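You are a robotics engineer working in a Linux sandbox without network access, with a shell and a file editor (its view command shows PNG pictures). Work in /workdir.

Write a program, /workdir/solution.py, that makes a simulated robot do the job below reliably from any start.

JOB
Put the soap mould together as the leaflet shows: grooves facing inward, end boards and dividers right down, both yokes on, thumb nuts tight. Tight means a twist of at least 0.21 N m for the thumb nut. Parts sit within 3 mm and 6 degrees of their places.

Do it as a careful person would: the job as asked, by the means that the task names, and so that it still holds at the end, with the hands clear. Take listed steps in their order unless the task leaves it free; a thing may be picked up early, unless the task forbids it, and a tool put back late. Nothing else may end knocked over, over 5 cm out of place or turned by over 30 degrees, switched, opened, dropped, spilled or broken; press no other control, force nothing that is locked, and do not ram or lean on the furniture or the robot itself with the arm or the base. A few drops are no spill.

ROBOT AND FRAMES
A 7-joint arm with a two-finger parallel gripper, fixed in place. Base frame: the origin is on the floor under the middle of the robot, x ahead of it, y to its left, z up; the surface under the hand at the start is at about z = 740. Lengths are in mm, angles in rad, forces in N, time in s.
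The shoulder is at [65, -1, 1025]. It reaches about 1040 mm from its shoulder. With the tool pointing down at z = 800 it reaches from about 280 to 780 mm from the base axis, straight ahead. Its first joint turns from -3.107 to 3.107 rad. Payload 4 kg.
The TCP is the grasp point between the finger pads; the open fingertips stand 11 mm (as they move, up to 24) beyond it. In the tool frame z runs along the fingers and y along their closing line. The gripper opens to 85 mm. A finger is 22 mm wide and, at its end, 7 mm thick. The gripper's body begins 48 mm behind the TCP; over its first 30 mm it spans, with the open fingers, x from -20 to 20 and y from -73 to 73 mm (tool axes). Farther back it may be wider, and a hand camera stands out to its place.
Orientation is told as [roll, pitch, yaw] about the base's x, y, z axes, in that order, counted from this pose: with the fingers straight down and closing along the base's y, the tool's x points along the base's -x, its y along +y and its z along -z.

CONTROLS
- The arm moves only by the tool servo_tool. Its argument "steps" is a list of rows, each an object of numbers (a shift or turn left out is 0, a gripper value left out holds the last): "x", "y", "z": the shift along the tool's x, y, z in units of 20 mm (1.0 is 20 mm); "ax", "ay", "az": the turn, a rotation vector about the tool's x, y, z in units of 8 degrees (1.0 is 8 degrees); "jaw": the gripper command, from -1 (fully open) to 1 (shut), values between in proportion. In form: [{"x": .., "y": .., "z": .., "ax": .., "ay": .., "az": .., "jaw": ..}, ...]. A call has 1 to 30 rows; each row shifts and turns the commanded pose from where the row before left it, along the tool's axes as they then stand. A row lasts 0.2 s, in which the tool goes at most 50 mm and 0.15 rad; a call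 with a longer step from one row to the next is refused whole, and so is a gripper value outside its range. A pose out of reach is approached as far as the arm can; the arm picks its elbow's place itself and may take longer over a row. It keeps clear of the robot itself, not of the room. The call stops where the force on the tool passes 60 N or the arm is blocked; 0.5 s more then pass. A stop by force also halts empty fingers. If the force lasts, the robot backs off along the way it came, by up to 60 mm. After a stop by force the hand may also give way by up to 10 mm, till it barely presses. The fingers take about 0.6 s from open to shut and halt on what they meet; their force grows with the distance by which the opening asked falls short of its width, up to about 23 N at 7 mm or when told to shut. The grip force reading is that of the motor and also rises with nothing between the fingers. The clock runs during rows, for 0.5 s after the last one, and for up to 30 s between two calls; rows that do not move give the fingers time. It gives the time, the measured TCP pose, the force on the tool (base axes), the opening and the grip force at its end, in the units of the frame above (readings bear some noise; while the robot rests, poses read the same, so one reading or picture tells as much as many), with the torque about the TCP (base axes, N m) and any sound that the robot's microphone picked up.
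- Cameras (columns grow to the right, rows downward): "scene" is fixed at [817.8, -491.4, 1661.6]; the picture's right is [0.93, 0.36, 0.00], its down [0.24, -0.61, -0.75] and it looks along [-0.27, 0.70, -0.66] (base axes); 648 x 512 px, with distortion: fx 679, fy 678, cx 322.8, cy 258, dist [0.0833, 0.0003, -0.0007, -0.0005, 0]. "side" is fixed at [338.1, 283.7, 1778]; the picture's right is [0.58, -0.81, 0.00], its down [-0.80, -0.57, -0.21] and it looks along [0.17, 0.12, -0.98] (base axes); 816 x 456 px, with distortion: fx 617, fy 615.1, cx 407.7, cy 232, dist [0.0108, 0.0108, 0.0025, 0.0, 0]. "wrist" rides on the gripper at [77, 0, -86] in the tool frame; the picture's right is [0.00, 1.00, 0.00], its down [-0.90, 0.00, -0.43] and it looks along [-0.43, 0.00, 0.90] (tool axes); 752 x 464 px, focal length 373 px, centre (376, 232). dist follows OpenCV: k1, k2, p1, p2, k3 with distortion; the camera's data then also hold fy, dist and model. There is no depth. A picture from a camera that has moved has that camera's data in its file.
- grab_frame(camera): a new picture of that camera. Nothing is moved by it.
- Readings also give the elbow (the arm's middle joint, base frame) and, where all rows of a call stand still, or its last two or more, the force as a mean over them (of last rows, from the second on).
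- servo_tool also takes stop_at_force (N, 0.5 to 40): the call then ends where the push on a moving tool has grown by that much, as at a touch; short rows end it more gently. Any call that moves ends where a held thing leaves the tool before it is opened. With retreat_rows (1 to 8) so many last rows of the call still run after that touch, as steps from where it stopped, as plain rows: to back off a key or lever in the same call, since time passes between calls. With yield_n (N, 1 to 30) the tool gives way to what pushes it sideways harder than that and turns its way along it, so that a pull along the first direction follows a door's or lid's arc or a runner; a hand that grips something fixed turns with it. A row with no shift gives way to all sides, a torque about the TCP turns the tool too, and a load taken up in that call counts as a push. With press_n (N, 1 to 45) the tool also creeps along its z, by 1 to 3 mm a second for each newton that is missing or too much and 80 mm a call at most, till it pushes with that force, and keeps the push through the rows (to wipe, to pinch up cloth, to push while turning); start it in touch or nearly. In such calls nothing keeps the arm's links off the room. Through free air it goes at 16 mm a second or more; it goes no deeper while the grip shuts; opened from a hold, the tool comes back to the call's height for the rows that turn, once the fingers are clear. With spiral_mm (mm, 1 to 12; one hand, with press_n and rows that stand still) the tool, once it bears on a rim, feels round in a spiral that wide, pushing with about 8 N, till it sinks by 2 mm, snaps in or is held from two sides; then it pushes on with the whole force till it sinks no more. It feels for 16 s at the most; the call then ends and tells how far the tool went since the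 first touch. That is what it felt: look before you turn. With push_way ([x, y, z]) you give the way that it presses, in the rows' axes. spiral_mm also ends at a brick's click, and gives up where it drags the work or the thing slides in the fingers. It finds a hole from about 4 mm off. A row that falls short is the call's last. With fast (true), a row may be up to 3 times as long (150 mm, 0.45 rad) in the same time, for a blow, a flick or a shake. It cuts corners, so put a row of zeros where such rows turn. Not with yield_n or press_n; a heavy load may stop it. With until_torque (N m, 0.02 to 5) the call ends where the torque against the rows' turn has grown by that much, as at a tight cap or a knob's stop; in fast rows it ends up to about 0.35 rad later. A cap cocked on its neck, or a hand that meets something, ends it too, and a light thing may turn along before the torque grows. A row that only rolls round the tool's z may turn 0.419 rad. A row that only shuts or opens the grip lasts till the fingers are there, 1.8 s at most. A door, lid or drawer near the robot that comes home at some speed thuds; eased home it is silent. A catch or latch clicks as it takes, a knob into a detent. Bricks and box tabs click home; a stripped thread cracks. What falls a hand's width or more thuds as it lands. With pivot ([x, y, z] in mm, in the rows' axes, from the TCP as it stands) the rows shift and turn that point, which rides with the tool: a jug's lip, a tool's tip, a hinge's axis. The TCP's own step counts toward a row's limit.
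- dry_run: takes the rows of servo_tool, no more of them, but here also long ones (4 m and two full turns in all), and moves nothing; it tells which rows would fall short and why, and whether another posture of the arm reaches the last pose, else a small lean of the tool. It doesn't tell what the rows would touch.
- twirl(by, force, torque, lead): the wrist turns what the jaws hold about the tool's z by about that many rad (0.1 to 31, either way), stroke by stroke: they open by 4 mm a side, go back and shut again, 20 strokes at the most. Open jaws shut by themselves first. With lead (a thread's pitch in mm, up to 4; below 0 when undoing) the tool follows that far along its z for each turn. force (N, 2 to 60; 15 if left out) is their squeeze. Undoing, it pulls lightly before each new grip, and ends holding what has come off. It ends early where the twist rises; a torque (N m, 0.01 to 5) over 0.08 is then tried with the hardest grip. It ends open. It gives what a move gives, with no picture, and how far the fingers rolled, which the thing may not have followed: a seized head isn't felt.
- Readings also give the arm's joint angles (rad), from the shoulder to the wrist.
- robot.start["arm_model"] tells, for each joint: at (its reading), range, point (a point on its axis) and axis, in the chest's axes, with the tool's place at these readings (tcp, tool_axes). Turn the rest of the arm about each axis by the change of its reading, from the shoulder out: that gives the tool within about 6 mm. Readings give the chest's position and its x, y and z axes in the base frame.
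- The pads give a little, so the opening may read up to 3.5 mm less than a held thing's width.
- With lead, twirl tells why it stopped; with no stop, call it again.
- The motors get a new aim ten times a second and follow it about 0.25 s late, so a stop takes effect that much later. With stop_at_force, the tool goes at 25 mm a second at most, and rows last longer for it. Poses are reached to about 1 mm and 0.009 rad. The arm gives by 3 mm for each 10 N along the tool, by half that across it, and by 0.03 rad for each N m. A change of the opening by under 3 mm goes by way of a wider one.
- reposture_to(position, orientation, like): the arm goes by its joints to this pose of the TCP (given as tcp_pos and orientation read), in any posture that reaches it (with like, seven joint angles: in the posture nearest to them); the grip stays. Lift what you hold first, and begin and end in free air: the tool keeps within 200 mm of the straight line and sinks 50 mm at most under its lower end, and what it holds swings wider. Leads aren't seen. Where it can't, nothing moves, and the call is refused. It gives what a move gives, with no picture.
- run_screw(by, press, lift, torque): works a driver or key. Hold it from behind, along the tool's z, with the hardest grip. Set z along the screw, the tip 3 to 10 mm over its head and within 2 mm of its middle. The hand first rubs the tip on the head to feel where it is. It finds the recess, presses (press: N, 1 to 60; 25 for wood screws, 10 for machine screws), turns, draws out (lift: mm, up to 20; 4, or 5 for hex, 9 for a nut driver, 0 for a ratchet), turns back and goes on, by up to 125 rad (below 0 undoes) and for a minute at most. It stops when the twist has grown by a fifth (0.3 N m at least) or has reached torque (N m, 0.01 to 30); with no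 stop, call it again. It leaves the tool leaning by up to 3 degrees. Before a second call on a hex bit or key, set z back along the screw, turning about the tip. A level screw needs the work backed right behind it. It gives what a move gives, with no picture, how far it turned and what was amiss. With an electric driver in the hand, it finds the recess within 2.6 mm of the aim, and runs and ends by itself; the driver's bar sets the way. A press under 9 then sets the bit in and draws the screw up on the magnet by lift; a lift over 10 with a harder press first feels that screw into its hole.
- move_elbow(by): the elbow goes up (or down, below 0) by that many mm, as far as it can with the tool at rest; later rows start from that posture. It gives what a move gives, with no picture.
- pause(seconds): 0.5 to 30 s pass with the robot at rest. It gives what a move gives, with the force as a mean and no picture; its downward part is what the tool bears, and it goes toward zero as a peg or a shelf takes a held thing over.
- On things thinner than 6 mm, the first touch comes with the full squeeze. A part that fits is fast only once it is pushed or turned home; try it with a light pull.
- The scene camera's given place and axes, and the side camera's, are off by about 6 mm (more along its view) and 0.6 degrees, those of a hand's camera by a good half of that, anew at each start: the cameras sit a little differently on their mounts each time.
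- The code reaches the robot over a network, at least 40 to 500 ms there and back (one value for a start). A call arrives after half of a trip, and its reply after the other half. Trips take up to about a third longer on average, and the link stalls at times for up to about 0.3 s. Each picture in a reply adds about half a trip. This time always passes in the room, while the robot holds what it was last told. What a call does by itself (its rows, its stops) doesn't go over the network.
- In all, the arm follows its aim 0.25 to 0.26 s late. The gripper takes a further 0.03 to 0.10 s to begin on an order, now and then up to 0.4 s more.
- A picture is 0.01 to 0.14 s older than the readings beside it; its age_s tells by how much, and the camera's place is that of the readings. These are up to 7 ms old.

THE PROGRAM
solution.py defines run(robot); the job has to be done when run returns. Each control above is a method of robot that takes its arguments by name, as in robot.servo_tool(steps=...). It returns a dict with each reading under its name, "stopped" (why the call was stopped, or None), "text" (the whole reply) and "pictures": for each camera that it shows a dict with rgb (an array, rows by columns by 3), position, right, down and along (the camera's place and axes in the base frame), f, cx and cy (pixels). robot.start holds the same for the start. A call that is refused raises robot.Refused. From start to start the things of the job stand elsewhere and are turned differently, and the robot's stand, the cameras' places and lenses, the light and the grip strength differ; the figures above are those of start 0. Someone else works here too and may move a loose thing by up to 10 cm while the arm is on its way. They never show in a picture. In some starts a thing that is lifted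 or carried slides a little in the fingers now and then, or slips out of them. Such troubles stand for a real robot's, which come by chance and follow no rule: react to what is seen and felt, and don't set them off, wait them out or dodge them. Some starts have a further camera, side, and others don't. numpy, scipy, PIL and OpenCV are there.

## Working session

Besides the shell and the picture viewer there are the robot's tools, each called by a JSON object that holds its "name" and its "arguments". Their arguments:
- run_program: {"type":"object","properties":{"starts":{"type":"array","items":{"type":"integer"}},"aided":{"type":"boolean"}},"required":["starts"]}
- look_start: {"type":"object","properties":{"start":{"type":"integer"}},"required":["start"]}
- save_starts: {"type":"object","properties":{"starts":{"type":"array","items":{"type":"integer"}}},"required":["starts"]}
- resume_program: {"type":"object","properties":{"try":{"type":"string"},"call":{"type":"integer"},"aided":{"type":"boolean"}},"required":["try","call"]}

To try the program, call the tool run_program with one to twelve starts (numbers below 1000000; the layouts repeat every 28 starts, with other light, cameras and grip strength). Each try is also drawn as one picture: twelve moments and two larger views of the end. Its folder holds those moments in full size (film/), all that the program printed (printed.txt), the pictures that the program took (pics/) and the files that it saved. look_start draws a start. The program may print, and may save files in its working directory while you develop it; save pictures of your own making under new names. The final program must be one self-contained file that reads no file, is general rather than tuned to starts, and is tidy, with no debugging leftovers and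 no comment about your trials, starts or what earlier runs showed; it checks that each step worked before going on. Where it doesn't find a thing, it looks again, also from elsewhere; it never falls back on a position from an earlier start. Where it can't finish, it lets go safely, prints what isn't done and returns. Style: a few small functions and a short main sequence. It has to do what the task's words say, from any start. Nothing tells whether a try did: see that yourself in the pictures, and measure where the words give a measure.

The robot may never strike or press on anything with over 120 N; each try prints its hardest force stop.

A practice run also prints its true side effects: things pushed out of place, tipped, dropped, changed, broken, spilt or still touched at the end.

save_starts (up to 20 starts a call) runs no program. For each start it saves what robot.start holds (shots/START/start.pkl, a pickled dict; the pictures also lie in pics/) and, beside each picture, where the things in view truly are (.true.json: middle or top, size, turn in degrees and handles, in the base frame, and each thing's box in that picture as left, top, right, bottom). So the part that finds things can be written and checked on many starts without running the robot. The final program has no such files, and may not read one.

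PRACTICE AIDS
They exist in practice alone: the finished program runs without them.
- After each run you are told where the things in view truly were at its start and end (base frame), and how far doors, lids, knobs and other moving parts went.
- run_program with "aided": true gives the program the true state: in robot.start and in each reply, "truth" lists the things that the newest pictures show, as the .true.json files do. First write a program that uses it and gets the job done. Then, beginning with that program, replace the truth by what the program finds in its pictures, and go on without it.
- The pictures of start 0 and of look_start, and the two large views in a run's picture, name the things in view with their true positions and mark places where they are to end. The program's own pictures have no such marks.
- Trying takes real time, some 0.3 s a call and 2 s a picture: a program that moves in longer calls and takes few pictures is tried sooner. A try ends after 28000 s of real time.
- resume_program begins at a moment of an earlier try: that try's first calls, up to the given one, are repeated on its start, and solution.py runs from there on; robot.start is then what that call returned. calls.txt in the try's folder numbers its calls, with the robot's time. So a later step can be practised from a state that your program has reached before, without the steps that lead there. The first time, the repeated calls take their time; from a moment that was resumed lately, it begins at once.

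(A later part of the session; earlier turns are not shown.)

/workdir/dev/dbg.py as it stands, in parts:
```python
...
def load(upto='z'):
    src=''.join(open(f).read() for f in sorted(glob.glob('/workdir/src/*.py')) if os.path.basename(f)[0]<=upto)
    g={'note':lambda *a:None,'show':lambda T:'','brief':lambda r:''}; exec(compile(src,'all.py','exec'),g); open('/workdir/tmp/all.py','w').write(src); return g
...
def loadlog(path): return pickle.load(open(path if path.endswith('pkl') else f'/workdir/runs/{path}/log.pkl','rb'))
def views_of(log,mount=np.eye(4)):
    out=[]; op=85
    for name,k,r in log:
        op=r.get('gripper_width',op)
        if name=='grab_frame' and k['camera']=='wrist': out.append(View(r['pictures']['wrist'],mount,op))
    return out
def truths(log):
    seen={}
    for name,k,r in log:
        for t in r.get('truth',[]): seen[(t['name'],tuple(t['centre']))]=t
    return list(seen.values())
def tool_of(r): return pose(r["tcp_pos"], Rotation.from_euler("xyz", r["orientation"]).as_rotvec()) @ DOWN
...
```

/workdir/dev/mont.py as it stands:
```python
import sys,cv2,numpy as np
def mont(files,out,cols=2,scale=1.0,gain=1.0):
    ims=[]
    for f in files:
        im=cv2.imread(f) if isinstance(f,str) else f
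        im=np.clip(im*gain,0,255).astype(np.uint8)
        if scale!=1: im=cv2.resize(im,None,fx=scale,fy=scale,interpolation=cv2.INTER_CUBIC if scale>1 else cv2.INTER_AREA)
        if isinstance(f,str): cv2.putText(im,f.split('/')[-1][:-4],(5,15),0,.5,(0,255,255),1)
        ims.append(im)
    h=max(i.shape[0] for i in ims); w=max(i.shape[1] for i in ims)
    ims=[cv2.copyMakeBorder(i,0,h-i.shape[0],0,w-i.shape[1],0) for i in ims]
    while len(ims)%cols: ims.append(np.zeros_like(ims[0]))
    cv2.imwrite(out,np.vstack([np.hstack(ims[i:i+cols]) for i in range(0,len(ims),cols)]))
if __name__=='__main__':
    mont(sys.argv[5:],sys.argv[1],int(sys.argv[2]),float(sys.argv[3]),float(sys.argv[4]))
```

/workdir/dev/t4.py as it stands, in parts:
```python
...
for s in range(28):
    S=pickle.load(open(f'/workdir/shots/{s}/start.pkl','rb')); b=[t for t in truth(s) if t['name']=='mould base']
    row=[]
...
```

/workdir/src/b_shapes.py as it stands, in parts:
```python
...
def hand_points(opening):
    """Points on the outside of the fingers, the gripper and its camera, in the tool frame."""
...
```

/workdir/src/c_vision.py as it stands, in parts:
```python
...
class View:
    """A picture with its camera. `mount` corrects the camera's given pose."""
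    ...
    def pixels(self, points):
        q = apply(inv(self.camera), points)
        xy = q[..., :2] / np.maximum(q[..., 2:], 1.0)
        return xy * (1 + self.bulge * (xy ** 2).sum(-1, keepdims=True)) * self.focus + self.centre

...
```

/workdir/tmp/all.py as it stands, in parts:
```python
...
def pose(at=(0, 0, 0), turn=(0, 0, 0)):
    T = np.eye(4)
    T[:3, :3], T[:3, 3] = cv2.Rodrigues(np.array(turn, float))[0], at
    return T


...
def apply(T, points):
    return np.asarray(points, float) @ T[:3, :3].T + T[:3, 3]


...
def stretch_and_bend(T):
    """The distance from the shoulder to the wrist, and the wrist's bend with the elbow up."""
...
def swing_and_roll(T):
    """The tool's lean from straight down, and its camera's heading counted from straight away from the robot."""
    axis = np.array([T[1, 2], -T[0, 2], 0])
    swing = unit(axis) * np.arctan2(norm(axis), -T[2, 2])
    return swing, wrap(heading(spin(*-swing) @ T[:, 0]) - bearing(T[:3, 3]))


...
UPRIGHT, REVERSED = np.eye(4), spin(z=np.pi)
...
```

```bash
cd /workdir && for s in 5 14; do echo == $s; grep -v -e '^spot' -e '^rack' runs/021_start$s/notes.txt | cut -c1-230 | tail -n +3 | grep -v -e hover -e '  hold' -e lowered -e gripped | head -50; done
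```

```text
== 5
base [ 410.9 -428.   770.4] yaw -134.8 z [ 0. -0.  1.] 0.9078996254092616
examined grooved side [ 665.3 -272.3  798.7] yaw 45.2 z [-0.  0.  1.] 0.8011344780951051
  plan [ 0.   -0.   -3.35] [-0.  0. -1.] 12.0 [ 0. 36. 47.] yaw 180.0 z [ 0. -0.  1.] 16
  seated [-0.05  0.06 -0.74] [ 0.08 -0.33  0.03] 0.72
examined grooved side [ 626.5 -233.7  798.5] yaw -134.8 z [ 0. -0.  1.] 0.7928872409763389
  plan [-0.    0.   -3.35] [ 0. -0. -1.] 12.0 [  0. -36.  47.] yaw -0.0 z [-0.  0.  1.] 49
FORCED DROP grooved side [ 566.6 -275.7  907.5] yaw 45.0 z [-0.    0.01 -1.  ]
TROUBLE the grooved side was dropped for practice 62 time=137.9 tcp_p=[567.0, -275.8, 951.9] force=[-0.8, -0.2, 0.4] wrist=[-0.04, 0.01, 0.0] gripp=85.1 grip_=0.1 stopp=None
strays grooved side 68 [('[ 626.9 -233.3  799.2] yaw -134.8 z [ 0.01 -0.02  1.  ]', 0.69), ('[ 626.9 -233.3  799.2] yaw -134.8 z [ 0.01 -0.02  1.  ]', 0.69), ('[ 626.9 -233.3  799.2] yaw -134.8 z [ 0.01 -0.02  1.  ]', 0.69)]
examined grooved side [ 626.8 -233.5  799.1] yaw -134.8 z [ 0.01 -0.01  1.  ] 0.7662423272425513
  plan [ 0.   -0.   -3.35] [-0.  0. -1.] 12.0 [  0. -36.  47.] yaw -0.0 z [-0. -0.  1.] 74
  seated [ 0.5   0.23 -0.79] [-0.43  0.27  0.24] 0.79
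examined end board [ 269.5 -590.3  798.6] yaw 45.3 z [0. 0. 1.] 0.7614183365610175
  plan [-0.    0.    9.63] [ 0. -0. -1.] 8.0 [-64.1   0.   55. ] yaw -90.0 z [-0.  0.  1.] 105
FORCED DROP end board [ 350.3 -501.8  919.6] yaw -96.3 z [-0. -0. -1.]
TROUBLE the end board was dropped for practice 118 time=287.1 tcp_p=[350.3, -501.6, 964.1] force=[-0.3, -0.3, -0.2] wrist=[0.02, 0.01, 0.01] gripp=84.7 grip_=0.1 stopp=None
strays end board 124 [('[ 381.  -576.   743.8] yaw -44.7 z [ 0.67  0.68 -0.3 ]', 0.75), ('[ 314.9 -633.3  805. ] yaw 55.8 z [ 0.02 -0.02  1.  ]', 0.5), ('[ 411.9 -480.2  818.9] yaw 94.7 z [-0.71 -0.71 -0.01]', 0.44)]
  plan [ -0.   -17.24 -32.6 ] [0.   0.96 0.3 ] 67.0 [  -6.5 -185.4  -26. ] yaw 165.3 z [-0.24 -0.92 -0.3 ] 124
strays end board 151 [('[ 283.9 -293.5  743.2] yaw 30.2 z [-0.5   0.86 -0.01]', 0.73), ('[ 283.9 -293.5  743.2] yaw -149.8 z [-0.5   0.86 -0.01]', 0.72), ('[ 283.9 -293.5  743.2] yaw 30.2 z [-0.5   0.86 -0.01]', 0.72)]
  plan [  0.   -17.42 -15.12] [-0.    0.7  -0.72] 67.0 [   0.  -160.    24.6] yaw 90.0 z [-0. -0.  1.] 151
TROUBLE the arm did not get where it was sent (None) 156 time=394.4 tcp_p=[282.6, -288.5, 878.9] force=[1.0, -0.5, -0.7] wrist=[0.02, 0.04, -0.02] gripp=85.2 grip_=0.1 stopp=None
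strays end board 164 [('[ 283.9 -293.6  743. ] yaw 30.2 z [-0.5   0.86 -0.02]', 0.74), ('[ 283.9 -293.6  743.1] yaw -149.8 z [-0.5   0.86 -0.02]', 0.74), ('[ 283.9 -293.6  743.1] yaw -149.8 z [-0.5   0.86 -0.02]', 0.74)]
  plan [  0.   -17.42 -15.12] [-0.    0.7  -0.72] 67.0 [   0.  -160.    24.6] yaw 90.0 z [-0. -0.  1.] 164
TROUBLE the arm did not get where it was sent (None) 169 time=437.8 tcp_p=[277.7, -280.6, 881.1] force=[0.4, 1.0, 0.6] wrist=[-0.01, 0.0, -0.03] gripp=85.2 grip_=0.1 stopp=None
strays end board 178 [('[ 283.9 -293.5  743.6] yaw 30.2 z [-0.5   0.86 -0.  ]', 0.77), ('[ 283.9 -293.5  743.6] yaw 30.2 z [-0.5   0.86 -0.  ]', 0.77), ('[ 283.9 -293.5  743.6] yaw 30.2 z [-0.5   0.86 -0.  ]', 0.77)]
  plan [  0.   -17.42 -15.12] [-0.    0.7  -0.72] 67.0 [   0.  -160.    24.6] yaw 90.0 z [0. 0. 1.] 178
TROUBLE the arm did not get where it was sent (None) 183 time=482.8 tcp_p=[277.6, -280.2, 878.9] force=[0.9, -0.9, -0.3] wrist=[0.03, 0.02, -0.02] gripp=85.2 grip_=0.0 stopp=None
strays end board 193 [('[ 284.  -293.6  743.7] yaw -149.8 z [-0.5   0.86  0.  ]', 0.76), ('[ 284.  -293.6  743.7] yaw 30.2 z [-0.5   0.86  0.  ]', 0.76), ('[ 284.1 -293.6  743.8] yaw 30.2 z [-0.5   0.86  0.01]', 0.76)]
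  plan [ -0.    17.42 -15.12] [ 0.   -0.7  -0.72] 67.0 [   0.  -160.    24.6] yaw -90.0 z [-0.  0.  1.] 193
TROUBLE the arm did not get where it was sent (None) 198 time=528.9 tcp_p=[277.6, -280.0, 879.3] force=[-0.2, -0.7, 0.6] wrist=[0.01, 0.0, -0.03] gripp=85.2 grip_=0.1 stopp=None
strays end board 205 [('[ 284.  -293.3  743.3] yaw 30.1 z [-0.5   0.86 -0.01]', 0.77), ('[ 284.  -293.3  743.3] yaw -149.9 z [-0.5   0.86 -0.01]', 0.77), ('[ 284.  -293.3  743.3] yaw -149.9 z [-0.5   0.86 -0.01]', 0.77)]
  plan [  0.   -17.42 -15.12] [-0.    0.7  -0.72] 67.0 [   0.  -160.    24.6] yaw 90.0 z [0. 0. 1.] 205
TROUBLE the arm did not get where it was sent (None) 210 time=573.3 tcp_p=[277.8, -279.3, 879.9] force=[-0.3, -0.6, -0.6] wrist=[-0.01, -0.01, 0.05] gripp=85.2 grip_=0.0 stopp=None
strays end board 218 [('[ 283.9 -293.6  743.5] yaw -149.9 z [-0.5   0.86 -0.01]', 0.75), ('[ 283.9 -293.6  743.4] yaw 30.1 z [-0.5   0.86 -0.01]', 0.75), ('[ 283.9 -293.6  743.4] yaw -149.9 z [-0.5   0.86 -0.01]', 0.75)]
  plan [ -0.    17.42 -15.12] [ 0.   -0.7  -0.72] 67.0 [   0.  -160.    24.6] yaw -90.0 z [ 0. -0.  1.] 218
TROUBLE the arm did not get where it was sent (None) 223 time=618.3 tcp_p=[276.5, -279.1, 880.3] force=[-1.1, 0.8, 0.2] wrist=[0.02, -0.03, 0.02] gripp=85.2 grip_=0.0 stopp=None
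strays end board 232 [('[ 284.1 -293.6  743.2] yaw 30.1 z [-0.5   0.86 -0.  ]', 0.79), ('[ 284.1 -293.6  743.2] yaw -149.9 z [-0.5   0.86 -0.  ]', 0.79), ('[ 284.1 -293.6  743.2] yaw 30.1 z [-0.5   0.86 -0.  ]', 0.79)]
  plan [  0.   -17.42 -15.12] [-0.    0.7  -0.72] 67.0 [   0.  -160.    24.6] yaw 90.0 z [-0.  0.  1.] 232
TROUBLE the arm did not get where it was sent (None) 236 time=660.1 tcp_p=[275.9, -278.0, 883.5] force=[-0.5, -0.1, -0.7] wrist=[0.0, 0.02, -0.02] gripp=85.2 grip_=0.0 stopp=None
strays end board 243 [('[ 283.9 -293.7  743.8] yaw -149.8 z [-0.5   0.86  0.01]', 0.8), ('[ 283.9 -293.7  743.8] yaw -149.8 z [-0.5   0.86  0.01]', 0.8), ('[ 283.9 -293.7  743.8] yaw -149.8 z [-0.5   0.86  0.01]', 0.8)]
  plan [ -0.    17.42 -15.12] [ 0.   -0.7  -0.72] 67.0 [   0.  -160.    24.6] yaw -90.0 z [0. 0. 1.] 243
TROUBLE the arm did not get where it was sent (None) 248 time=703.7 tcp_p=[277.4, -278.8, 880.3] force=[-0.4, -0.6, -0.4] wrist=[-0.02, 0.01, -0.01] gripp=85.2 grip_=0.1 stopp=None
== 14
base [ 482.1 -427.7  771.8] yaw -134.8 z [-0. -0.  1.] 0.8845563210298479
examined grooved side [ 736.5 -272.2  800.3] yaw 45.1 z [-0. -0.  1.] 0.7869042046286335
  plan [-4.92  0.   -4.1 ] [ 0.3  -0.   -0.96] 12.0 [-0. 36. 47.] yaw -180.0 z [0. 0. 1.] 15
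  seated [ 0.32 -0.22 -0.49] [ 0.17 -0.4   0.02] 0.71
examined grooved side [ 697.6 -233.4  800. ] yaw -134.8 z [-0. -0.  1.] 0.764489079509556
  plan [-0.    0.   -3.35] [ 0. -0. -1.] 12.0 [ -0. -36.  47.] yaw 0.0 z [-0. -0.  1.] 45
FORCED DROP grooved side [ 456.  -402.6  908.3] yaw 45.2 z [-0.  0. -1.]
TROUBLE the grooved side was dropped for practice 58 time=124.9 tcp_p=[456.1, -402.1, 952.5] force=[0.6, 0.6, 0.0] wrist=[-0.03, 0.0, 0.01] gripp=85.3 grip_=0.1 stopp=None
  seated [-0.48 -0.19  5.56] [ 4.05 -0.77 -0.32] 0.12
  seated [-0.26  2.82 16.98] [-0.99  0.32 -0.  ] 0.38
strays grooved side 74 [('[ 414.5 -281.6  760.1] yaw 43.4 z [-0.69  0.72  0.11]', 0.79), ('[ 458.6 -401.2  770. ] yaw -134.7 z [-0.03  0.03 -1.  ]', 0.25), ('[ 445.4 -482.7  909.1] yaw 139.0 z [-0.7  -0.71  0.03]', 0.22)]
  plan [  0.  -21.7 -27.5] [-0.  1. -0.] 55.0 [ -0.  -61.5  11.1] yaw 0.0 z [-0.    0.74  0.67] 74
strays grooved side 110 [('[ 430.6 -375.2  741.6] yaw 45.2 z [ 0.  0. -1.]', 0.68), ('[ 430.6 -375.2  741.7] yaw 45.2 z [ 0.  0. -1.]', 0.68), ('[ 430.6 -375.2  741.7] yaw 45.2 z [ 0.  0. -1.]', 0.68)]
  plan [  1.36  -0.   -60.12] [-0.04  0.    1.  ] 12.0 [   3.4 -172.7  -28.6] yaw -164.8 z [ 0.12 -0.46 -0.88] 110
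strays grooved side 137 [('[ 363.8 -312.9  747.1] yaw 60.4 z [-0.87  0.49 -0.  ]', 0.81), ('[ 363.8 -312.9  747.1] yaw 60.4 z [-0.87  0.49 -0.  ]', 0.81), ('[ 363.8 -312.9  747.1] yaw 60.4 z [-0.87  0.49 -0.  ]', 0.81)]
  plan [ -0.  -21.7 -27.5] [ 0.  1. -0.] 55.0 [ -0.  -61.5  11.1] yaw -0.0 z [0.   0.74 0.67] 137
strays grooved side 173 [('[ 430.1 -375.8  796.4] yaw -134.8 z [-0. -0.  1.]', 0.73), ('[ 430.1 -375.8  796.4] yaw -134.8 z [-0. -0.  1.]', 0.73), ('[ 361.2 -412.1  926.2] yaw 144.1 z [-0.7  -0.71 -0.04]', 0.46)]
  plan [ 0.   -0.    1.65] [-0.  0. -1.] 12.0 [ -0. -36.  47.] yaw 0.0 z [-0. -0.  1.] 173
  seated [-0.06 -0.09 -0.68] [-0.5   0.39  0.39] 0.76
examined end board [ 332.7 -579.6  801.4] yaw 48.0 z [-0.01 -0.04  1.  ] 0.7037767990705304
  plan [-0.    0.    9.63] [ 0. -0. -1.] 8.0 [-64.1   0.   55. ] yaw -90.0 z [-0. -0.  1.] 204
  seated [ 0.47  0.36 -0.75] [-2.08  1.16  0.96] 0.64
examined end board [ 373.3 -615.6  799.6] yaw 48.2 z [-0.01 -0.    1.  ] 0.7788387397997782
  plan [-0.    0.    9.63] [ 0. -0. -1.] 8.0 [64.1  0.  55. ] yaw -90.0 z [0. 0. 1.] 235
FORCED DROP end board [ 406.9 -538.1  919.9] yaw -84.7 z [-0.  0. -1.]
TROUBLE the end board was dropped for practice 248 time=610.8 tcp_p=[407.2, -538.6, 964.6] force=[0.7, 0.2, 0.1] wrist=[0.02, 0.0, 0.02] gripp=85.1 grip_=0.1 stopp=None
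strays end board 254 [('[ 426.3 -540.3  783.6] yaw -42.8 z [0.47 0.51 0.72]', 0.8), ('[ 426.3 -540.3  783.6] yaw 137.2 z [0.47 0.51 0.72]', 0.8), ('[ 426.3 -540.3  783.6] yaw 137.2 z [0.47 0.51 0.72]', 0.8)]
  plan [  0.   -16.85 -13.98] [-0.    0.62 -0.78] 67.0 [   0.  -160.    23.2] yaw -0.0 z [-0.  0.  1.] 254
strays end board 289 [('[ 371.1 -315.8  797.2] yaw 45.4 z [-0.01 -0.    1.  ]', 0.69), ('[ 371.1 -315.8  797.3] yaw 45.3 z [-0.01 -0.    1.  ]', 0.69), ('[ 370.7 -316.2  797.1] yaw -134.6 z [-0.  0.  1.]', 0.68)]
  plan [-0.    0.    9.63] [ 0. -0. -1.] 8.0 [64.1  0.  55. ] yaw -90.0 z [-0.  0.  1.] 289
  seated [-0.4  -0.36 -0.03] [0.3  0.18 0.61] 0.54
examined divider [ 306.6 -690.1  800.1] yaw 48.3 z [0.01 0.   1.  ] 0.6560794828690956
  plan [ 4.89 -0.   -2.19] [-0.3   0.   -0.96] 4.0 [-21.5   0.   55. ] yaw -90.0 z [-0. -0.  1.] 331
  seated [-0.92 -0.47 -0.09] [-0.09  1.61  0.03] 0.64
examined divider [ 265.8 -653.8  800.7] yaw 48.8 z [0.   0.02 1.  ] 0.6850039891501809
  plan [-0.    0.   -1.45] [ 0. -0. -1.] 4.0 [21.5  0.  55. ] yaw -90.0 z [0. 0. 1.] 373
FORCED DROP divider [ 342.3 -572.9  908.6] yaw -98.4 z [-0.   -0.01 -1.  ]
TROUBLE the divider was dropped for practice 387 time=899.0 tcp_p=[344.2, -572.4, 954.5] force=[-0.4, -0.6, -0.2] wrist=[0.02, -0.03, -0.05] gripp=85.1 grip_=0.1 stopp=None
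strays divider 398 [('[ 359.4 -635.   755. ] yaw -114.5 z [ 0.91 -0.41 -0.01]', 0.91), ('[ 359.4 -635.   755. ] yaw -114.5 z [ 0.91 -0.41 -0.01]', 0.91), ('[ 359.4 -635.1  755. ] yaw -114.5 z [ 0.91 -0.41 -0.01]', 0.91)]
  plan [ -2.02 -19.5  -27.5 ] [ 0.1  1.  -0. ] 55.0 [ -27.4 -162.6  -29.2] yaw 95.5 z [-0.99 -0.1  -0.01] 398
TROUBLE the divider slipped out of the fingers 420 time=971.4 tcp_p=[365.6, -311.8, 809.7] force=[0.8, -0.5, 0.1] wrist=[0.01, -0.02, -0.02] gripp=85.3 grip_=0.0 stopp=None
strays divider 432 [('[ 396.  -290.9  743.6] yaw 139.7 z [0.65 0.76 0.01]', 0.85), ('[ 396.  -290.9  743.6] yaw -40.3 z [0.65 0.76 0.01]', 0.85), ('[ 444.1 -415.1  823.8] yaw -136.6 z [-0.36  0.45  0.82]', 0.72)]
  plan [ -0.    18.59 -16.38] [ 0.   -0.76 -0.64] 67.0 [   0.  -160.    23.2] yaw 180.0 z [ 0. -0.  1.] 432
TROUBLE the arm did not get where it was sent (None) 434 time=1008.8 tcp_p=[380.1, -278.5, 886.3] force=[0.3, 0.0, -0.1] wrist=[-0.03, 0.03, 0.0] gripp=85.3 grip_=0.1 stopp=None
strays divider 446 [('[ 396.1 -290.7  743.1] yaw -40.1 z [ 0.64  0.77 -0.  ]', 0.86), ('[ 396.1 -290.7  743.1] yaw 139.9 z [ 0.64  0.77 -0.  ]', 0.86), ('[ 396.1 -290.7  743.1] yaw -40.1 z [ 0.65  0.76 -0.  ]', 0.86)]
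  plan [  0.   -18.22 -15.12] [-0.    0.7  -0.72] 67.0 [   0.  -160.    23.2] yaw 90.0 z [-0. -0.  1.] 446
```

```bash
cd /workdir && cat > tmp/q1.py <<'EOF'
import sys; sys.path.insert(0,'dev')
from dbg import *
def dump(run,lo,hi):
    log=loadlog(run)
    for i in range(lo,hi):
        n,k,r=log[i]
        if 'tcp_pos' not in r: print(i,n); continue
        T=tool_of(r)
        print(i,n[:6],len(k.get('steps',[])),r['tcp_pos'],np.array(r['joint angles']),'pred',np.array(stretch_and_bend(T)),np.array(swing_and_roll(T)[0]),round(swing_and_roll(T)[1],2),r['stopped'])
        t=r['text']; 
        if i==hi-1: print(t[:900])
if __name__=='__main__':
    dump('021_start5',150,156); dump('021_start14',430,434); dump('021_start14',478,484)
    print(loadlog('021_start5')[0][2]['arm_model'])
EOF
python3 tmp/q1.py; grep -v -e '^spot' -e '^rack' runs/021_start10/notes.txt | cut -c1-230 | tail -n +3 | grep -v -e hover -e '  hold' -e lowered -e gripped -e wiggled | sed -n '8,80p'
```

```text
150 grab_frame
151 servo_ 22 [280.4, -286.8, 879.9] [-1.81  0.75 -1.5   2.53  1.74  0.99 -1.48] pred [234.8   0.2] [-0.47 -0.28  0.  ] 0.35 None
152 servo_ 10 [281.1, -287.5, 881.1] [-1.81  0.75 -1.5   2.53  1.74  0.99 -1.51] pred [234.18   0.2 ] [-0.48 -0.29  0.  ] 0.33 None
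153 move_e 0 [281.1, -287.4, 881.2] [-1.73  0.47 -1.19  2.53  1.85  0.63 -1.6 ] pred [234.14   0.2 ] [-0.48 -0.29  0.  ] 0.33 None
154 servo_ 10 [280.7, -287.4, 880.9] [-1.78  0.58 -1.32  2.53  1.79  0.77 -1.55] pred [234.72   0.2 ] [-0.48 -0.28  0.  ] 0.32 None
155 servo_ 10 [282.6, -288.5, 878.9] [-1.79  0.77 -1.5   2.53  1.75  1.02 -1.53] pred [234.45   0.21] [-0.48 -0.28  0.  ] 0.31 None
time: 394.4
tcp_pos: [282.6, -288.5, 878.9]
orientation: [0.251, 0.501, 2.599]
force: [1.0, -0.5, -0.7]
wrist_torque: [0.02, 0.04, -0.02]
gripper_width: 85.2
grip_force: 0.1
joint angles: [-1.794, 0.77, -1.499, 2.531, 1.747, 1.019, -1.534]
elbow: [-17.0, -280.7, 1333.6]
out of reach, approached as far as the arm can: row 2 (row 2: joint 4 at its end (1 is at the shoulder); short by 8.0 mm and 0.052 rad)
joints allow a turn about the tool's z of: [1.396, -4.538]
chest position: [0.0, -0.1, 1024.8]
chest axes: [[1.0, 0.0, 0.0], [0.0, 1.0, 0.0], [0.0, 0.0, 1.0]]
430 servo_ 7 [365.2, -301.1, 897.9] [-1.41  1.51 -2.08  1.79 -1.74 -2.05  3.06] pred [460.87   0.87] [-0.02 -0.01  0.  ] 1.14 None
431 grab_frame
432 servo_ 14 [368.2, -296.4, 895.7] [-1.37  1.47 -2.03  1.8  -1.74 -2.05  3.06] pred [456.87   0.86] [-0.07  0.03  0.  ] 1.17 None
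433 servo_ 13 [380.1, -278.5, 886.3] [-1.21  1.36 -1.81  1.81 -1.74 -2.05  3.06] pred [455.75   0.91] [-0.25  0.19  0.  ] 1.25 None
time: 1008.8
tcp_pos: [380.1, -278.5, 886.3]
orientation: [0.122, -0.286, -2.627]
force: [0.3, 0.0, -0.1]
wrist_torque: [-0.03, 0.03, 0.0]
gripper_width: 85.3
grip_force: 0.1
joint angles: [-1.213, 1.363, -1.815, 1.806, -1.738, -2.051, 3.061]
elbow: [190.2, -390.1, 1116.0]
out of reach, approached as far as the arm can: row 8 (row 8: joint 6, 7 at its end (1 is at the shoulder); short by 3.0 mm and 0.035 rad)
joints allow a turn about the tool's z of: [6.283, 0.0]
chest position: [-0.0, 0.1, 1024.7]
chest axes: [[1.0, 0.0, 0.0], [0.0, 1.0, 0.0], [0.0, 0.0, 1.0]]
478 servo_ 2 [321.9, -354.7, 879.1] [-1.89  1.06 -1.    1.55 -3.06 -1.14 -3.06] pred [524.9    1.34] [ 0.56 -0.57  0.  ] -0.04 None
479 servo_ 2 [320.5, -355.0, 882.3] [-1.89  1.05 -1.    1.55 -3.06 -1.15 -3.06] pred [525.36   1.35] [ 0.56 -0.57  0.  ] -0.04 None
480 servo_ 2 [320.6, -355.7, 884.2] [-1.89  1.05 -1.    1.54 -3.06 -1.16 -3.06] pred [527.46   1.36] [ 0.56 -0.57  0.  ] -0.03 None
481 move_e 0 [320.7, -355.8, 884.3] [-1.89  1.05 -1.    1.54 -3.06 -1.16 -3.06] pred [527.51   1.36] [ 0.56 -0.57  0.  ] -0.03 None
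482 servo_ 2 [320.3, -355.5, 887.2] [-1.9   1.05 -1.01  1.54 -3.06 -1.16 -3.06] pred [527.57   1.36] [ 0.56 -0.57  0.  ] -0.03 None
483 servo_ 2 [320.3, -355.3, 888.2] [-1.9   1.05 -1.01  1.54 -3.06 -1.17 -3.06] pred [527.52   1.36] [ 0.56 -0.57  0.  ] -0.03 None
time: 1111.9
tcp_pos: [320.3, -355.3, 888.2]
orientation: [-0.789, -0.129, 2.225]
force: [0.2, -0.4, 0.4]
wrist_torque: [0.0, -0.03, 0.0]
gripper_width: 85.4
grip_force: 0.0
joint angles: [-1.895, 1.047, -1.009, 1.538, -3.065, -1.166, -3.06]
elbow: [-61.6, -338.4, 1242.7]
out of reach, approached as far as the arm can: row 1 (row 1: joint 5, 7 at its end (1 is at the shoulder); short by 11.0 mm and 0.017 rad)
joints allow a turn about the tool's z of: [0.0, -6.283]
chest position: [-0.0, 0.1, 1024.7]
chest axes: [[1.0, 0.0, 0.0], [0.0, 1.0, 0.0], [0.0, 0.0, 1.0]]
{'at': [-1.48301, 0.37594, 0.01728, 1.50779, -0.00663, 1.25751, -1.64043], 'range': [[-3.05433, 3.05433], [-2.19911, 2.19911], [-3.05433, 3.05433], [0.03491, 2.53073], [-3.05433, 3.05433], [-2.04204, 2.04204], [-3.05433, 3.05433]], 'point': [[60.0, 0.0, -128.4], [54.6, -0.5, 0.0], [55.1, -78.0, 195.7], [68.2, -154.5, 391.3], [88.3, -351.8, 327.1], [95.5, -452.4, 294.5], [95.7, -452.4, 127.1]], 'axis': [[0.0, 0.0, 1.0], [0.9962, 0.0876, 0.0], [-0.0322, 0.3657, -0.9302], [0.9974, 0.0715, -0.0064], [-0.0661, 0.9492, 0.3078], [0.9976, 0.0695, 0.0], [0.0, 0.0004, 1.0]], 'slides': [False, False, False, False, False, False, False], 'tcp': [95.7, -452.5, -15.0], 'tool_axes': [[-1.0, 0.0001, 0.0], [0.0001, 1.0, -0.0004], [0.0, -0.0004, -1.0]]}
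  plan [-3.31  0.   -3.68] [ 0.2  -0.   -0.98] 12.0 [ 0. 36. 47.] yaw 180.0 z [-0. -0.  1.] 42
  seated [-0.37  0.11 -0.5 ] [-0.09 -0.04 -0.01] 0.69
examined grooved side [ 661.6 -268.9  799.1] yaw -135.1 z [ 0. -0.  1.] 0.8068208820569837
  plan [-0.    0.   -3.35] [ 0. -0. -1.] 12.0 [  0. -36.  47.] yaw 0.0 z [-0. -0.  1.] 74
  seated [-0.14 -0.11 -0.69] [-0.26  0.01  0.09] 0.79
examined end board [ 304.7 -625.6  798.7] yaw 45.1 z [0.   0.01 1.  ] 0.7441680104968934
  plan [-0.    0.    9.63] [ 0. -0. -1.] 8.0 [-64.1  -0.   55. ] yaw -90.0 z [-0.  0.  1.] 106
  seated [-0.2   0.23  1.03] [-0.02  0.38 -0.05] 0.53
examined end board [ 343.4 -665.   797.7] yaw 44.7 z [-0.  0.  1.] 0.8162101798546422
  plan [ 3.3 -0.   9.3] [-0.2   0.   -0.98] 8.0 [64.1 -0.  55. ] yaw -90.0 z [0. 0. 1.] 136
TROUBLE the end board slipped out of the fingers 149 time=353.4 tcp_p=[374.8, -560.4, 962.4] force=[0.5, -0.3, -0.7] wrist=[-0.03, 0.0, 0.01] gripp=85.2 grip_=0.0 stopp=None
strays end board 155 [('[ 315.1 -556.4  756. ] yaw 26.5 z [-0.45  0.9  -0.02]', 0.77), ('[ 315.1 -556.4  756. ] yaw -153.5 z [-0.45  0.9  -0.02]', 0.77), ('[ 412.1 -464.5  827.3] yaw 44.9 z [ 0.13 -0.11  0.99]', 0.51)]
  plan [ -0.  -17.7 -27.5] [ 0.  1. -0.] 55.0 [  27.4 -161.7  -26.1] yaw -93.5 z [ 1.   -0.06 -0.02] 155
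strays end board 183 [('[ 314.1 -370.1  743.8] yaw -48.5 z [-0.75 -0.66 -0.  ]', 0.81), ('[ 314.1 -370.1  743.8] yaw 131.5 z [-0.75 -0.66 -0.  ]', 0.81), ('[ 314.1 -370.1  743.8] yaw 131.5 z [-0.75 -0.66 -0.  ]', 0.81)]
  plan [ -0.    17.79 -16.38] [ 0.   -0.76 -0.64] 67.0 [  -0.  -160.    24.3] yaw 180.0 z [ 0. -0.  1.] 183
TROUBLE the end board slipped out of the fingers 196 time=480.6 tcp_p=[305.5, -376.3, 910.5] force=[-0.3, 0.4, -0.3] wrist=[0.0, -0.01, -0.01] gripp=85.3 grip_=0.0 stopp=None
strays end board 202 [('[ 316.4 -364.5  744.3] yaw 132.3 z [-0.74 -0.67  0.01]', 0.82), ('[ 316.4 -364.5  744.3] yaw 132.3 z [-0.74 -0.67  0.01]', 0.82), ('[ 316.4 -364.5  744.3] yaw -47.7 z [-0.74 -0.67  0.01]', 0.82)]
  plan [  0.   -17.42 -15.12] [-0.    0.7  -0.72] 67.0 [  -0.  -160.    24.3] yaw 90.0 z [ 0. -0.  1.] 202
strays end board 230 [('[ 331.9 -351.8  795.8] yaw 133.3 z [-0. -0.  1.]', 0.74), ('[ 331.9 -351.8  795.8] yaw -46.7 z [-0. -0.  1.]', 0.74), ('[ 331.9 -351.8  795.8] yaw -46.7 z [-0. -0.  1.]', 0.74)]
  plan [-0.    0.    9.63] [ 0. -0. -1.] 8.0 [64.1  0.  55. ] yaw -90.0 z [-0. -0.  1.] 230
  seated [0.16 0.72 0.29] [-0.01 -0.7  -0.22] 0.59
examined divider [ 273.2 -735.6  798.9] yaw 44.7 z [-0.  0.  1.] 0.7668714378072202
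  plan [ 6.44 -0.   -2.76] [-0.39  0.   -0.92] 4.0 [-21.5  -0.   55. ] yaw -90.0 z [0. 0. 1.] 261
  seated [-0.91 -0.54  0.16] [-0.12  2.13  0.2 ] 0.64
examined divider [ 234.1 -696.9  799. ] yaw 44.8 z [ 0.03 -0.04  1.  ] 0.7491349033979493
  plan [ 3.29 -0.   -1.78] [-0.2   0.   -0.98] 4.0 [21.5  0.  55. ] yaw -90.0 z [ 0. -0.  1.] 293
  seated [ 0.46 -0.23  0.69] [-0.04 -0.16  0.21] 0.62
examined clamp yoke [ 638.8 -210.9  768.8] yaw 35.4 z [-0.03  0.03  1.  ] 0.8426459820671324
  plan [ 0.   -0.   11.37] [-0.  0. -1.] 22.0 [-90.   0.  57.] yaw 90.0 z [0. 0. 1.] 325
  seated [ 0.76 -0.61 -0.27] [-0.97  1.19  0.25] 0.8
examined clamp yoke [ 507.1 -200.   757. ] yaw 101.0 z [-0.03  0.01  1.  ] 0.791047075179993
  plan [-0.    0.   11.37] [ 0. -0. -1.] 22.0 [90. -0. 57.] yaw -90.0 z [0. 0. 1.] 360
TROUBLE the clamp yoke slipped out of the fingers 372 time=902.1 tcp_p=[506.0, -199.9, 930.5] force=[0.4, 0.2, 0.4] wrist=[0.01, 0.0, -0.01] gripp=85.0 grip_=0.1 stopp=None
strays clamp yoke 378 [('[ 551.7 -190.9  740.6] yaw 69.0 z [ 0.02 -0.01 -1.  ]', 0.77), ('[ 551.7 -190.9  740.6] yaw -111.0 z [ 0.02 -0.01 -1.  ]', 0.77), ('[ 551.7 -190.9  740.6] yaw -111.0 z [ 0.02 -0.01 -1.  ]', 0.77)]
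  plan [ 44.66  -0.   -24.4 ] [-0.81  0.    0.59] 22.0 [  -7.9 -161.3   24.2] yaw 5.0 z [-0.93 -0.16  0.32] 378
TROUBLE the arm did not get where it was sent (stopped in row 4: the arm was blocked (hand on something outside); the commanded pose is now the measured one) 380 time=946.5 tcp_p=[569.0, -118.4, 876.8] force=[0.5, 0.0, 1.0] wrist=
strays clamp yoke 386 [('[ 551.6 -190.9  740.5] yaw 69.0 z [ 0.03 -0.01 -1.  ]', 0.81), ('[ 551.6 -190.9  740.5] yaw 69.1 z [ 0.03 -0.01 -1.  ]', 0.81), ('[ 553.3 -191.7  745. ] yaw 69.1 z [ 0.2  -0.1  -0.97]', 0.52)]
  plan [ 10.55   0.   -23.79] [ 0.86 -0.    0.5 ] 22.0 [  -8.  -161.2   24.3] yaw -165.6 z [-0.94 -0.14  0.32] 386
strays clamp yoke 417 [('[ 308.9 -384.6  757.4] yaw 56.9 z [-0.04  0.04  1.  ]', 0.76), ('[ 308.9 -384.6  757.4] yaw -123.1 z [-0.04  0.04  1.  ]', 0.76), ('[ 308.9 -384.6  757.4] yaw -123.1 z [-0.04  0.04  1.  ]', 0.76)]
  plan [-0.    0.   11.37] [ 0. -0. -1.] 22.0 [90.  0. 57.] yaw -90.0 z [-0. -0.  1.] 417
  seated [ 0.72  0.2  -0.13] [-0.18 -0.99 -0.16] 0.77
examined thumb nut [ 239.2 -506.5  755.6] yaw 23.9 z [-0.02  0.03  1.  ] 0.7323135388869524
  plan [-0.    0.   10.96] [ 0. -0. -1.] 28.5 [-90.    0.   79.5] yaw -72.0 z [-0.  0.  1.] 452
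  seated [0.26 0.48 0.21] [-2.07 -0.57 -0.82] 0.73
examined thumb nut [ 168.5 -596.8  755.8] yaw 16.8 z [ 0.01 -0.07  1.  ] 0.6483228196788962
  plan [10.05 -0.   13.39] [-0.48  0.   -0.88] 28.5 [90.  -0.  79.5] yaw -108.0 z [-0. -0.  1.] 481
FORCED DROP thumb nut [ 253.1 -558.2  885.9] yaw -59.0 z [ 0.24 -0.37 -0.9 ]
TROUBLE the thumb nut was dropped for practice 496 time=1261.2 tcp_p=[243.7, -541.9, 925.6] force=[0.7, 0.3, -0.2] wrist=[0.0, 0.01, -0.03] gripp=84.9 grip_=0.0 stopp=None
strays thumb nut 502 [('[ 169.5 -479.1  740.2] yaw 165.0 z [ 0.   -0.02 -1.  ]', 0.71), ('[ 399.8 -550.5  791.8] yaw 121.1 z [-0.71  0.7   0.11]', 0.27)]
  plan [ -0.87   0.   -25.94] [ 0.04 -0.    1.  ] 28.5 [  -0.  -159.8  -30.4] yaw -87.0 z [-0.    0.02 -1.  ] 502
strays thumb nut 528 [('[ 333.3 -350.   740.4] yaw 172.5 z [ 0.02 -0.03 -1.  ]', 0.72), ('[ 461.3 -474.1  802. ] yaw 105.2 z [-0.21  0.81  0.55]', 0.3)]
  plan [ -0.87   0.   -25.94] [ 0.04 -0.    1.  ] 28.5 [   0.1 -159.8  -30.2] yaw -103.5 z [ 0.02  0.03 -1.  ] 528
strays thumb nut 557 [('[ 332.9 -350.8  740.6] yaw 164.5 z [ 0.03 -0.03 -1.  ]', 0.7), ('[ 461.6 -478.9  796.9] yaw -157.2 z [-0.39  0.09  0.92]', 0.28)]
  plan [ -0.87   0.   -25.94] [ 0.04 -0.    1.  ] 28.5 [   0.1 -159.7  -30.2] yaw -111.6 z [ 0.01  0.04 -1.  ] 557
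strays thumb nut 585 [('[ 332.4 -349.2  740.6] yaw 150.3 z [ 0.02 -0.02 -1.  ]', 0.72), ('[ 460.8 -476.8  800.4] yaw 157.6 z [-0.5   0.42  0.76]', 0.31)]
  plan [ -0.87   0.   -25.94] [ 0.04 -0.    1.  ] 28.5 [  -0.  -159.8  -30.3] yaw -95.7 z [-0.01  0.03 -1.  ] 585
strays thumb nut 616 [('[ 333.1 -349.4  740.2] yaw 164.3 z [ 0.02 -0.02 -1.  ]', 0.69), ('[ 462.  -477.2  798.5] yaw 107.6 z [-0.14  0.48  0.87]', 0.27)]
  plan [ -0.87   0.   -25.94] [ 0.04 -0.    1.  ] 28.5 [   0.1 -159.8  -30.3] yaw -111.7 z [ 0.01  0.03 -1.  ] 616
strays thumb nut 645 [('[ 332.8 -349.1  740.3] yaw 149.2 z [ 0.01 -0.02 -1.  ]', 0.71), ('[ 461.  -473.1  802.4] yaw 111.1 z [-0.19  0.84  0.51]', 0.29)]
  plan [ -0.87   0.   -25.94] [ 0.04 -0.    1.  ] 28.5 [  -0.  -159.8  -30.4] yaw -96.8 z [-0.    0.02 -1.  ] 645
TROUBLE the thumb nut slipped out of the fingers 654 time=1744.3 tcp_p=[332.4, -349.3, 786.7] force=[0.3, -0.1, -1.2] wrist=[-0.03, 0.0, 0.03] gripp=0.1 grip_=20.6 stopp=stopped in row 7: the held thing left the tool; the commande
strays thumb nut 661 [('[ 333.3 -348.8  740.1] yaw 148.4 z [ 0.02 -0.01 -1.  ]', 0.72), ('[ 552.4 -395.5  822.8] yaw 5.2 z [-0.01  0.04  1.  ]', 0.6)]
  plan [ -0.87   0.   -25.94] [ 0.04 -0.    1.  ] 28.5 [   0.  -159.8  -30.4] yaw -91.6 z [ 0.    0.02 -1.  ] 661
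strays thumb nut 690 [('[ 332.6 -349.4  740.2] yaw 170.1 z [ 0.01 -0.03 -1.  ]', 0.7), ('[ 461.5 -478.8  797. ] yaw -156.5 z [-0.41  0.09  0.91]', 0.26)]
  plan [ -0.87   0.   -25.94] [ 0.04 -0.    1.  ] 28.5 [  -0.2 -159.9  -30.3] yaw -87.9 z [-0.03  0.02 -1.  ] 690
strays thumb nut 719 [('[ 333.5 -350.3  740.2] yaw 172.3 z [ 0.02 -0.02 -1.  ]', 0.72), ('[ 461.4 -477.3  799.9] yaw 157.2 z [-0.44  0.47  0.76]', 0.29)]
  plan [ -0.87   0.   -25.94] [ 0.04 -0.    1.  ] 28.5 [   0.1 -159.8  -30.3] yaw -103.7 z [ 0.01  0.03 -1.  ] 719
```

```bash
cd /workdir && cat > tmp/q2.py <<'EOF'
import sys; sys.path.insert(0,'tmp')
from q1 import *
dump('021_start10',376,382)
log=loadlog('021_start10')
print(log[379][2]['text'][:1200])
T=tool_of(log[379][2]); print(T, apply(T,hand_points(85))[:,2].min())
print([(t['name'],t['centre'],t.get('size')) for t in truths(log[:20])])
EOF
python3 tmp/q2.py; ls runs/021_start10/film
```

```text
376 servo_ 15 [506.0, -199.5, 899.0] [-0.61  0.59 -0.29  1.58  0.19  1.    1.24] pred [520.95   0.99] [-0. -0.  0.] 1.4 None
377 grab_frame
378 servo_ 30 [576.9, -113.3, 873.5] [ 0.53  1.09  0.76  1.22  0.16  1.33 -1.81] pred [609.59   1.51] [-0.83  0.3   0.  ] -1.54 None
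379 servo_ 4 [569.0, -118.4, 876.8] [ 0.57  1.13  0.84  1.23  0.14  1.34 -2.  ] pred [607.89   1.55] [-0.88  0.33  0.  ] -1.74 stopped in row 4: the arm was blocked (hand on something outside); the commanded pose is now the measured one
380 servo_ 14 [568.8, -119.5, 900.2] [ 0.01  0.65  0.41  1.47 -0.27  1.07 -1.18] pred [552.73   1.05] [-0. -0.  0.] -1.4 None
381 grab_frame
time: 946.5
tcp_pos: [569.0, -118.4, 876.8]
orientation: [-0.056, 0.941, 1.148]
force: [0.5, 0.0, 1.0]
wrist_torque: [-0.01, 0.0, -0.02]
gripper_width: 85.0
grip_force: 0.0
joint angles: [0.571, 1.133, 0.836, 1.232, 0.14, 1.34, -1.998]
elbow: [387.6, 199.7, 1199.1]
joints allow a turn about the tool's z of: [1.745, -5.585]
the wrist leant on something, up to 63 N
chest position: [0.2, 0.2, 1024.7]
chest axes: [[1.0, 0.0, 0.0], [0.0, 1.0, 0.0], [0.0, 0.0, 1.0]]
hardest press of base, trunk or arm so far: 63 N
stops so far: 1
stopped in row 4: the arm was blocked (hand on something outside); the commanded pose is now the measured one
[[  -0.24   -0.93   -0.28  569.  ]
 [  -0.54    0.37   -0.76 -118.4 ]
 [   0.81   -0.03   -0.59  876.8 ]
 [   0.      0.      0.      1.  ]] 859.8106266004354
[('grooved side', [662.0, -269.0, 771.0], [210.0, 12.0, 55.0]), ('end board', [305.0, -626.0, 771.0], [67.0, 8.0, 55.0]), ('divider', [234.0, -697.0, 771.0], [67.0, 4.0, 55.0]), ('clamp yoke', [639.0, -211.0, 760.0], [104.0, 22.0, 17.0]), ('grooved side', [701.0, -308.0, 771.0], [210.0, 12.0, 55.0]), ('end board', [344.0, -665.0, 771.0], [67.0, 8.0, 55.0]), ('divider', [273.0, -735.0, 771.0], [67.0, 4.0, 55.0]), ('clamp yoke', [507.0, -200.0, 748.0], [104.0, 22.0, 17.0]), ('thumb nut', [239.0, -506.0, 747.0], [30.0, 29.0, 15.0]), ('thumb nut', [168.0, -597.0, 747.0], [30.0, 29.0, 15.0]), ('mould base', [446.0, -463.0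, 791.0], [250.0, 130.0, 102.0]), ('dividers board', [269.0, -661.0, 746.0], [200.0, 200.0, 12.0]), ('sides board', [662.0, -269.0, 746.0], [250.0, 200.0, 12.0]), ('mould leaflet', [669.0, -686.0, 873.0], [420.0, 193.0, 265.0])]
00_0s.png
01_47s.png
02_130s.png
03_185s.png
04_297s.png
05_433s.png
06_681s.png
07_944s.png
08_1188s.png
09_1391s.png
10_1733s.png
11_2008s.png
```

View /workdir/runs/021_start10/film.png

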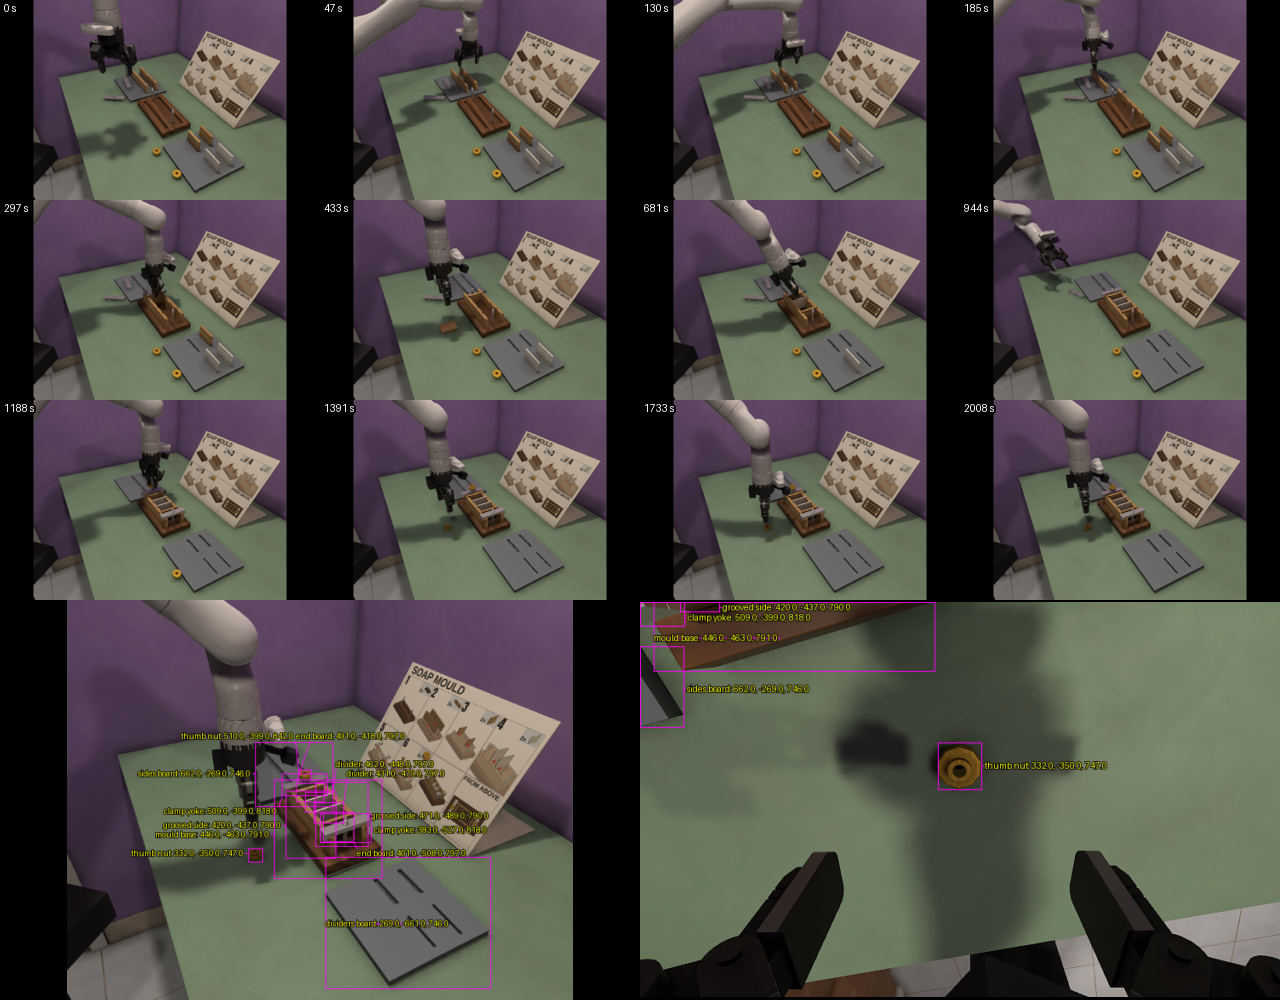

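```bash
cd /workdir && ls shots | tr '\n' ' '; cat dev/mont.py; cat > tmp/q3.py <<'EOF'
import sys; sys.path.insert(0,'dev')
from dbg import *
import json
ims=[]
for s in range(28):
    try: st=pickle.load(open(f'shots/{s}/start.pkl','rb'))
    except Exception as e: print(s,'none'); continue
    b=None
    for f in glob.glob(f'shots/{s}/**/*.true.json',recursive=True):
        j=json.load(open(f)); j=j if isinstance(j,list) else j.get('things',j)
        for t in j:
            if t['name']=='mould base': b=t
    if b is None: print(s,'no base'); continue
    T=pose(b['centre'][:2]+[740],(0,0,np.radians(b['yaw'])))
    if T[:2,1]@T[:2,3]<0: T=T@REVERSED
    v=View(st['pictures']['scene'])
    xs=np.arange(-900,900,5.5); ys=np.arange(600,-500,-5.5)
    g=np.stack([*np.meshgrid(xs,ys),np.zeros((len(ys),len(xs)))],-1)
    im=cv2.remap(v.rgb,np.float32(v.pixels(apply(T,g))),None,cv2.INTER_LINEAR)
    im=np.clip(im[...,::-1]*1.3,0,255).astype(np.uint8).copy()
    for x in (-500,500): cv2.line(im,(int((x+900)/5.5),0),(int((x+900)/5.5),300),(0,255,255),1)
    r=apply(inv(T),[0,0,0]); cv2.putText(im,f'{s} {r[0]:.0f} {r[1]:.0f}',(2,12),0,0.45,(255,255,255))
    ims.append(im)
rows=[np.hstack((ims[i:i+4]+[ims[0]*0]*4)[:4]) for i in range(0,len(ims),4)]
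cv2.imwrite('tmp/rooms.png',np.vstack(rows))
EOF
python3 tmp/q3.py
```

```text
0 1 10 11 12 13 14 15 16 17 18 19 2 20 21 22 23 24 25 26 27 3 4 5 6 7 8 9 import sys,cv2,numpy as np
def mont(files,out,cols=2,scale=1.0,gain=1.0):
    ims=[]
    for f in files:
        im=cv2.imread(f) if isinstance(f,str) else f
        im=np.clip(im*gain,0,255).astype(np.uint8)
        if scale!=1: im=cv2.resize(im,None,fx=scale,fy=scale,interpolation=cv2.INTER_CUBIC if scale>1 else cv2.INTER_AREA)
        if isinstance(f,str): cv2.putText(im,f.split('/')[-1][:-4],(5,15),0,.5,(0,255,255),1)
        ims.append(im)
    h=max(i.shape[0] for i in ims); w=max(i.shape[1] for i in ims)
    ims=[cv2.copyMakeBorder(i,0,h-i.shape[0],0,w-i.shape[1],0) for i in ims]
    while len(ims)%cols: ims.append(np.zeros_like(ims[0]))
    cv2.imwrite(out,np.vstack([np.hstack(ims[i:i+cols]) for i in range(0,len(ims),cols)]))
if __name__=='__main__':
    mont(sys.argv[5:],sys.argv[1],int(sys.argv[2]),float(sys.argv[3]),float(sys.argv[4]))
1 no base
14 no base
15 no base
20 no base
21 no base
23 no base
```

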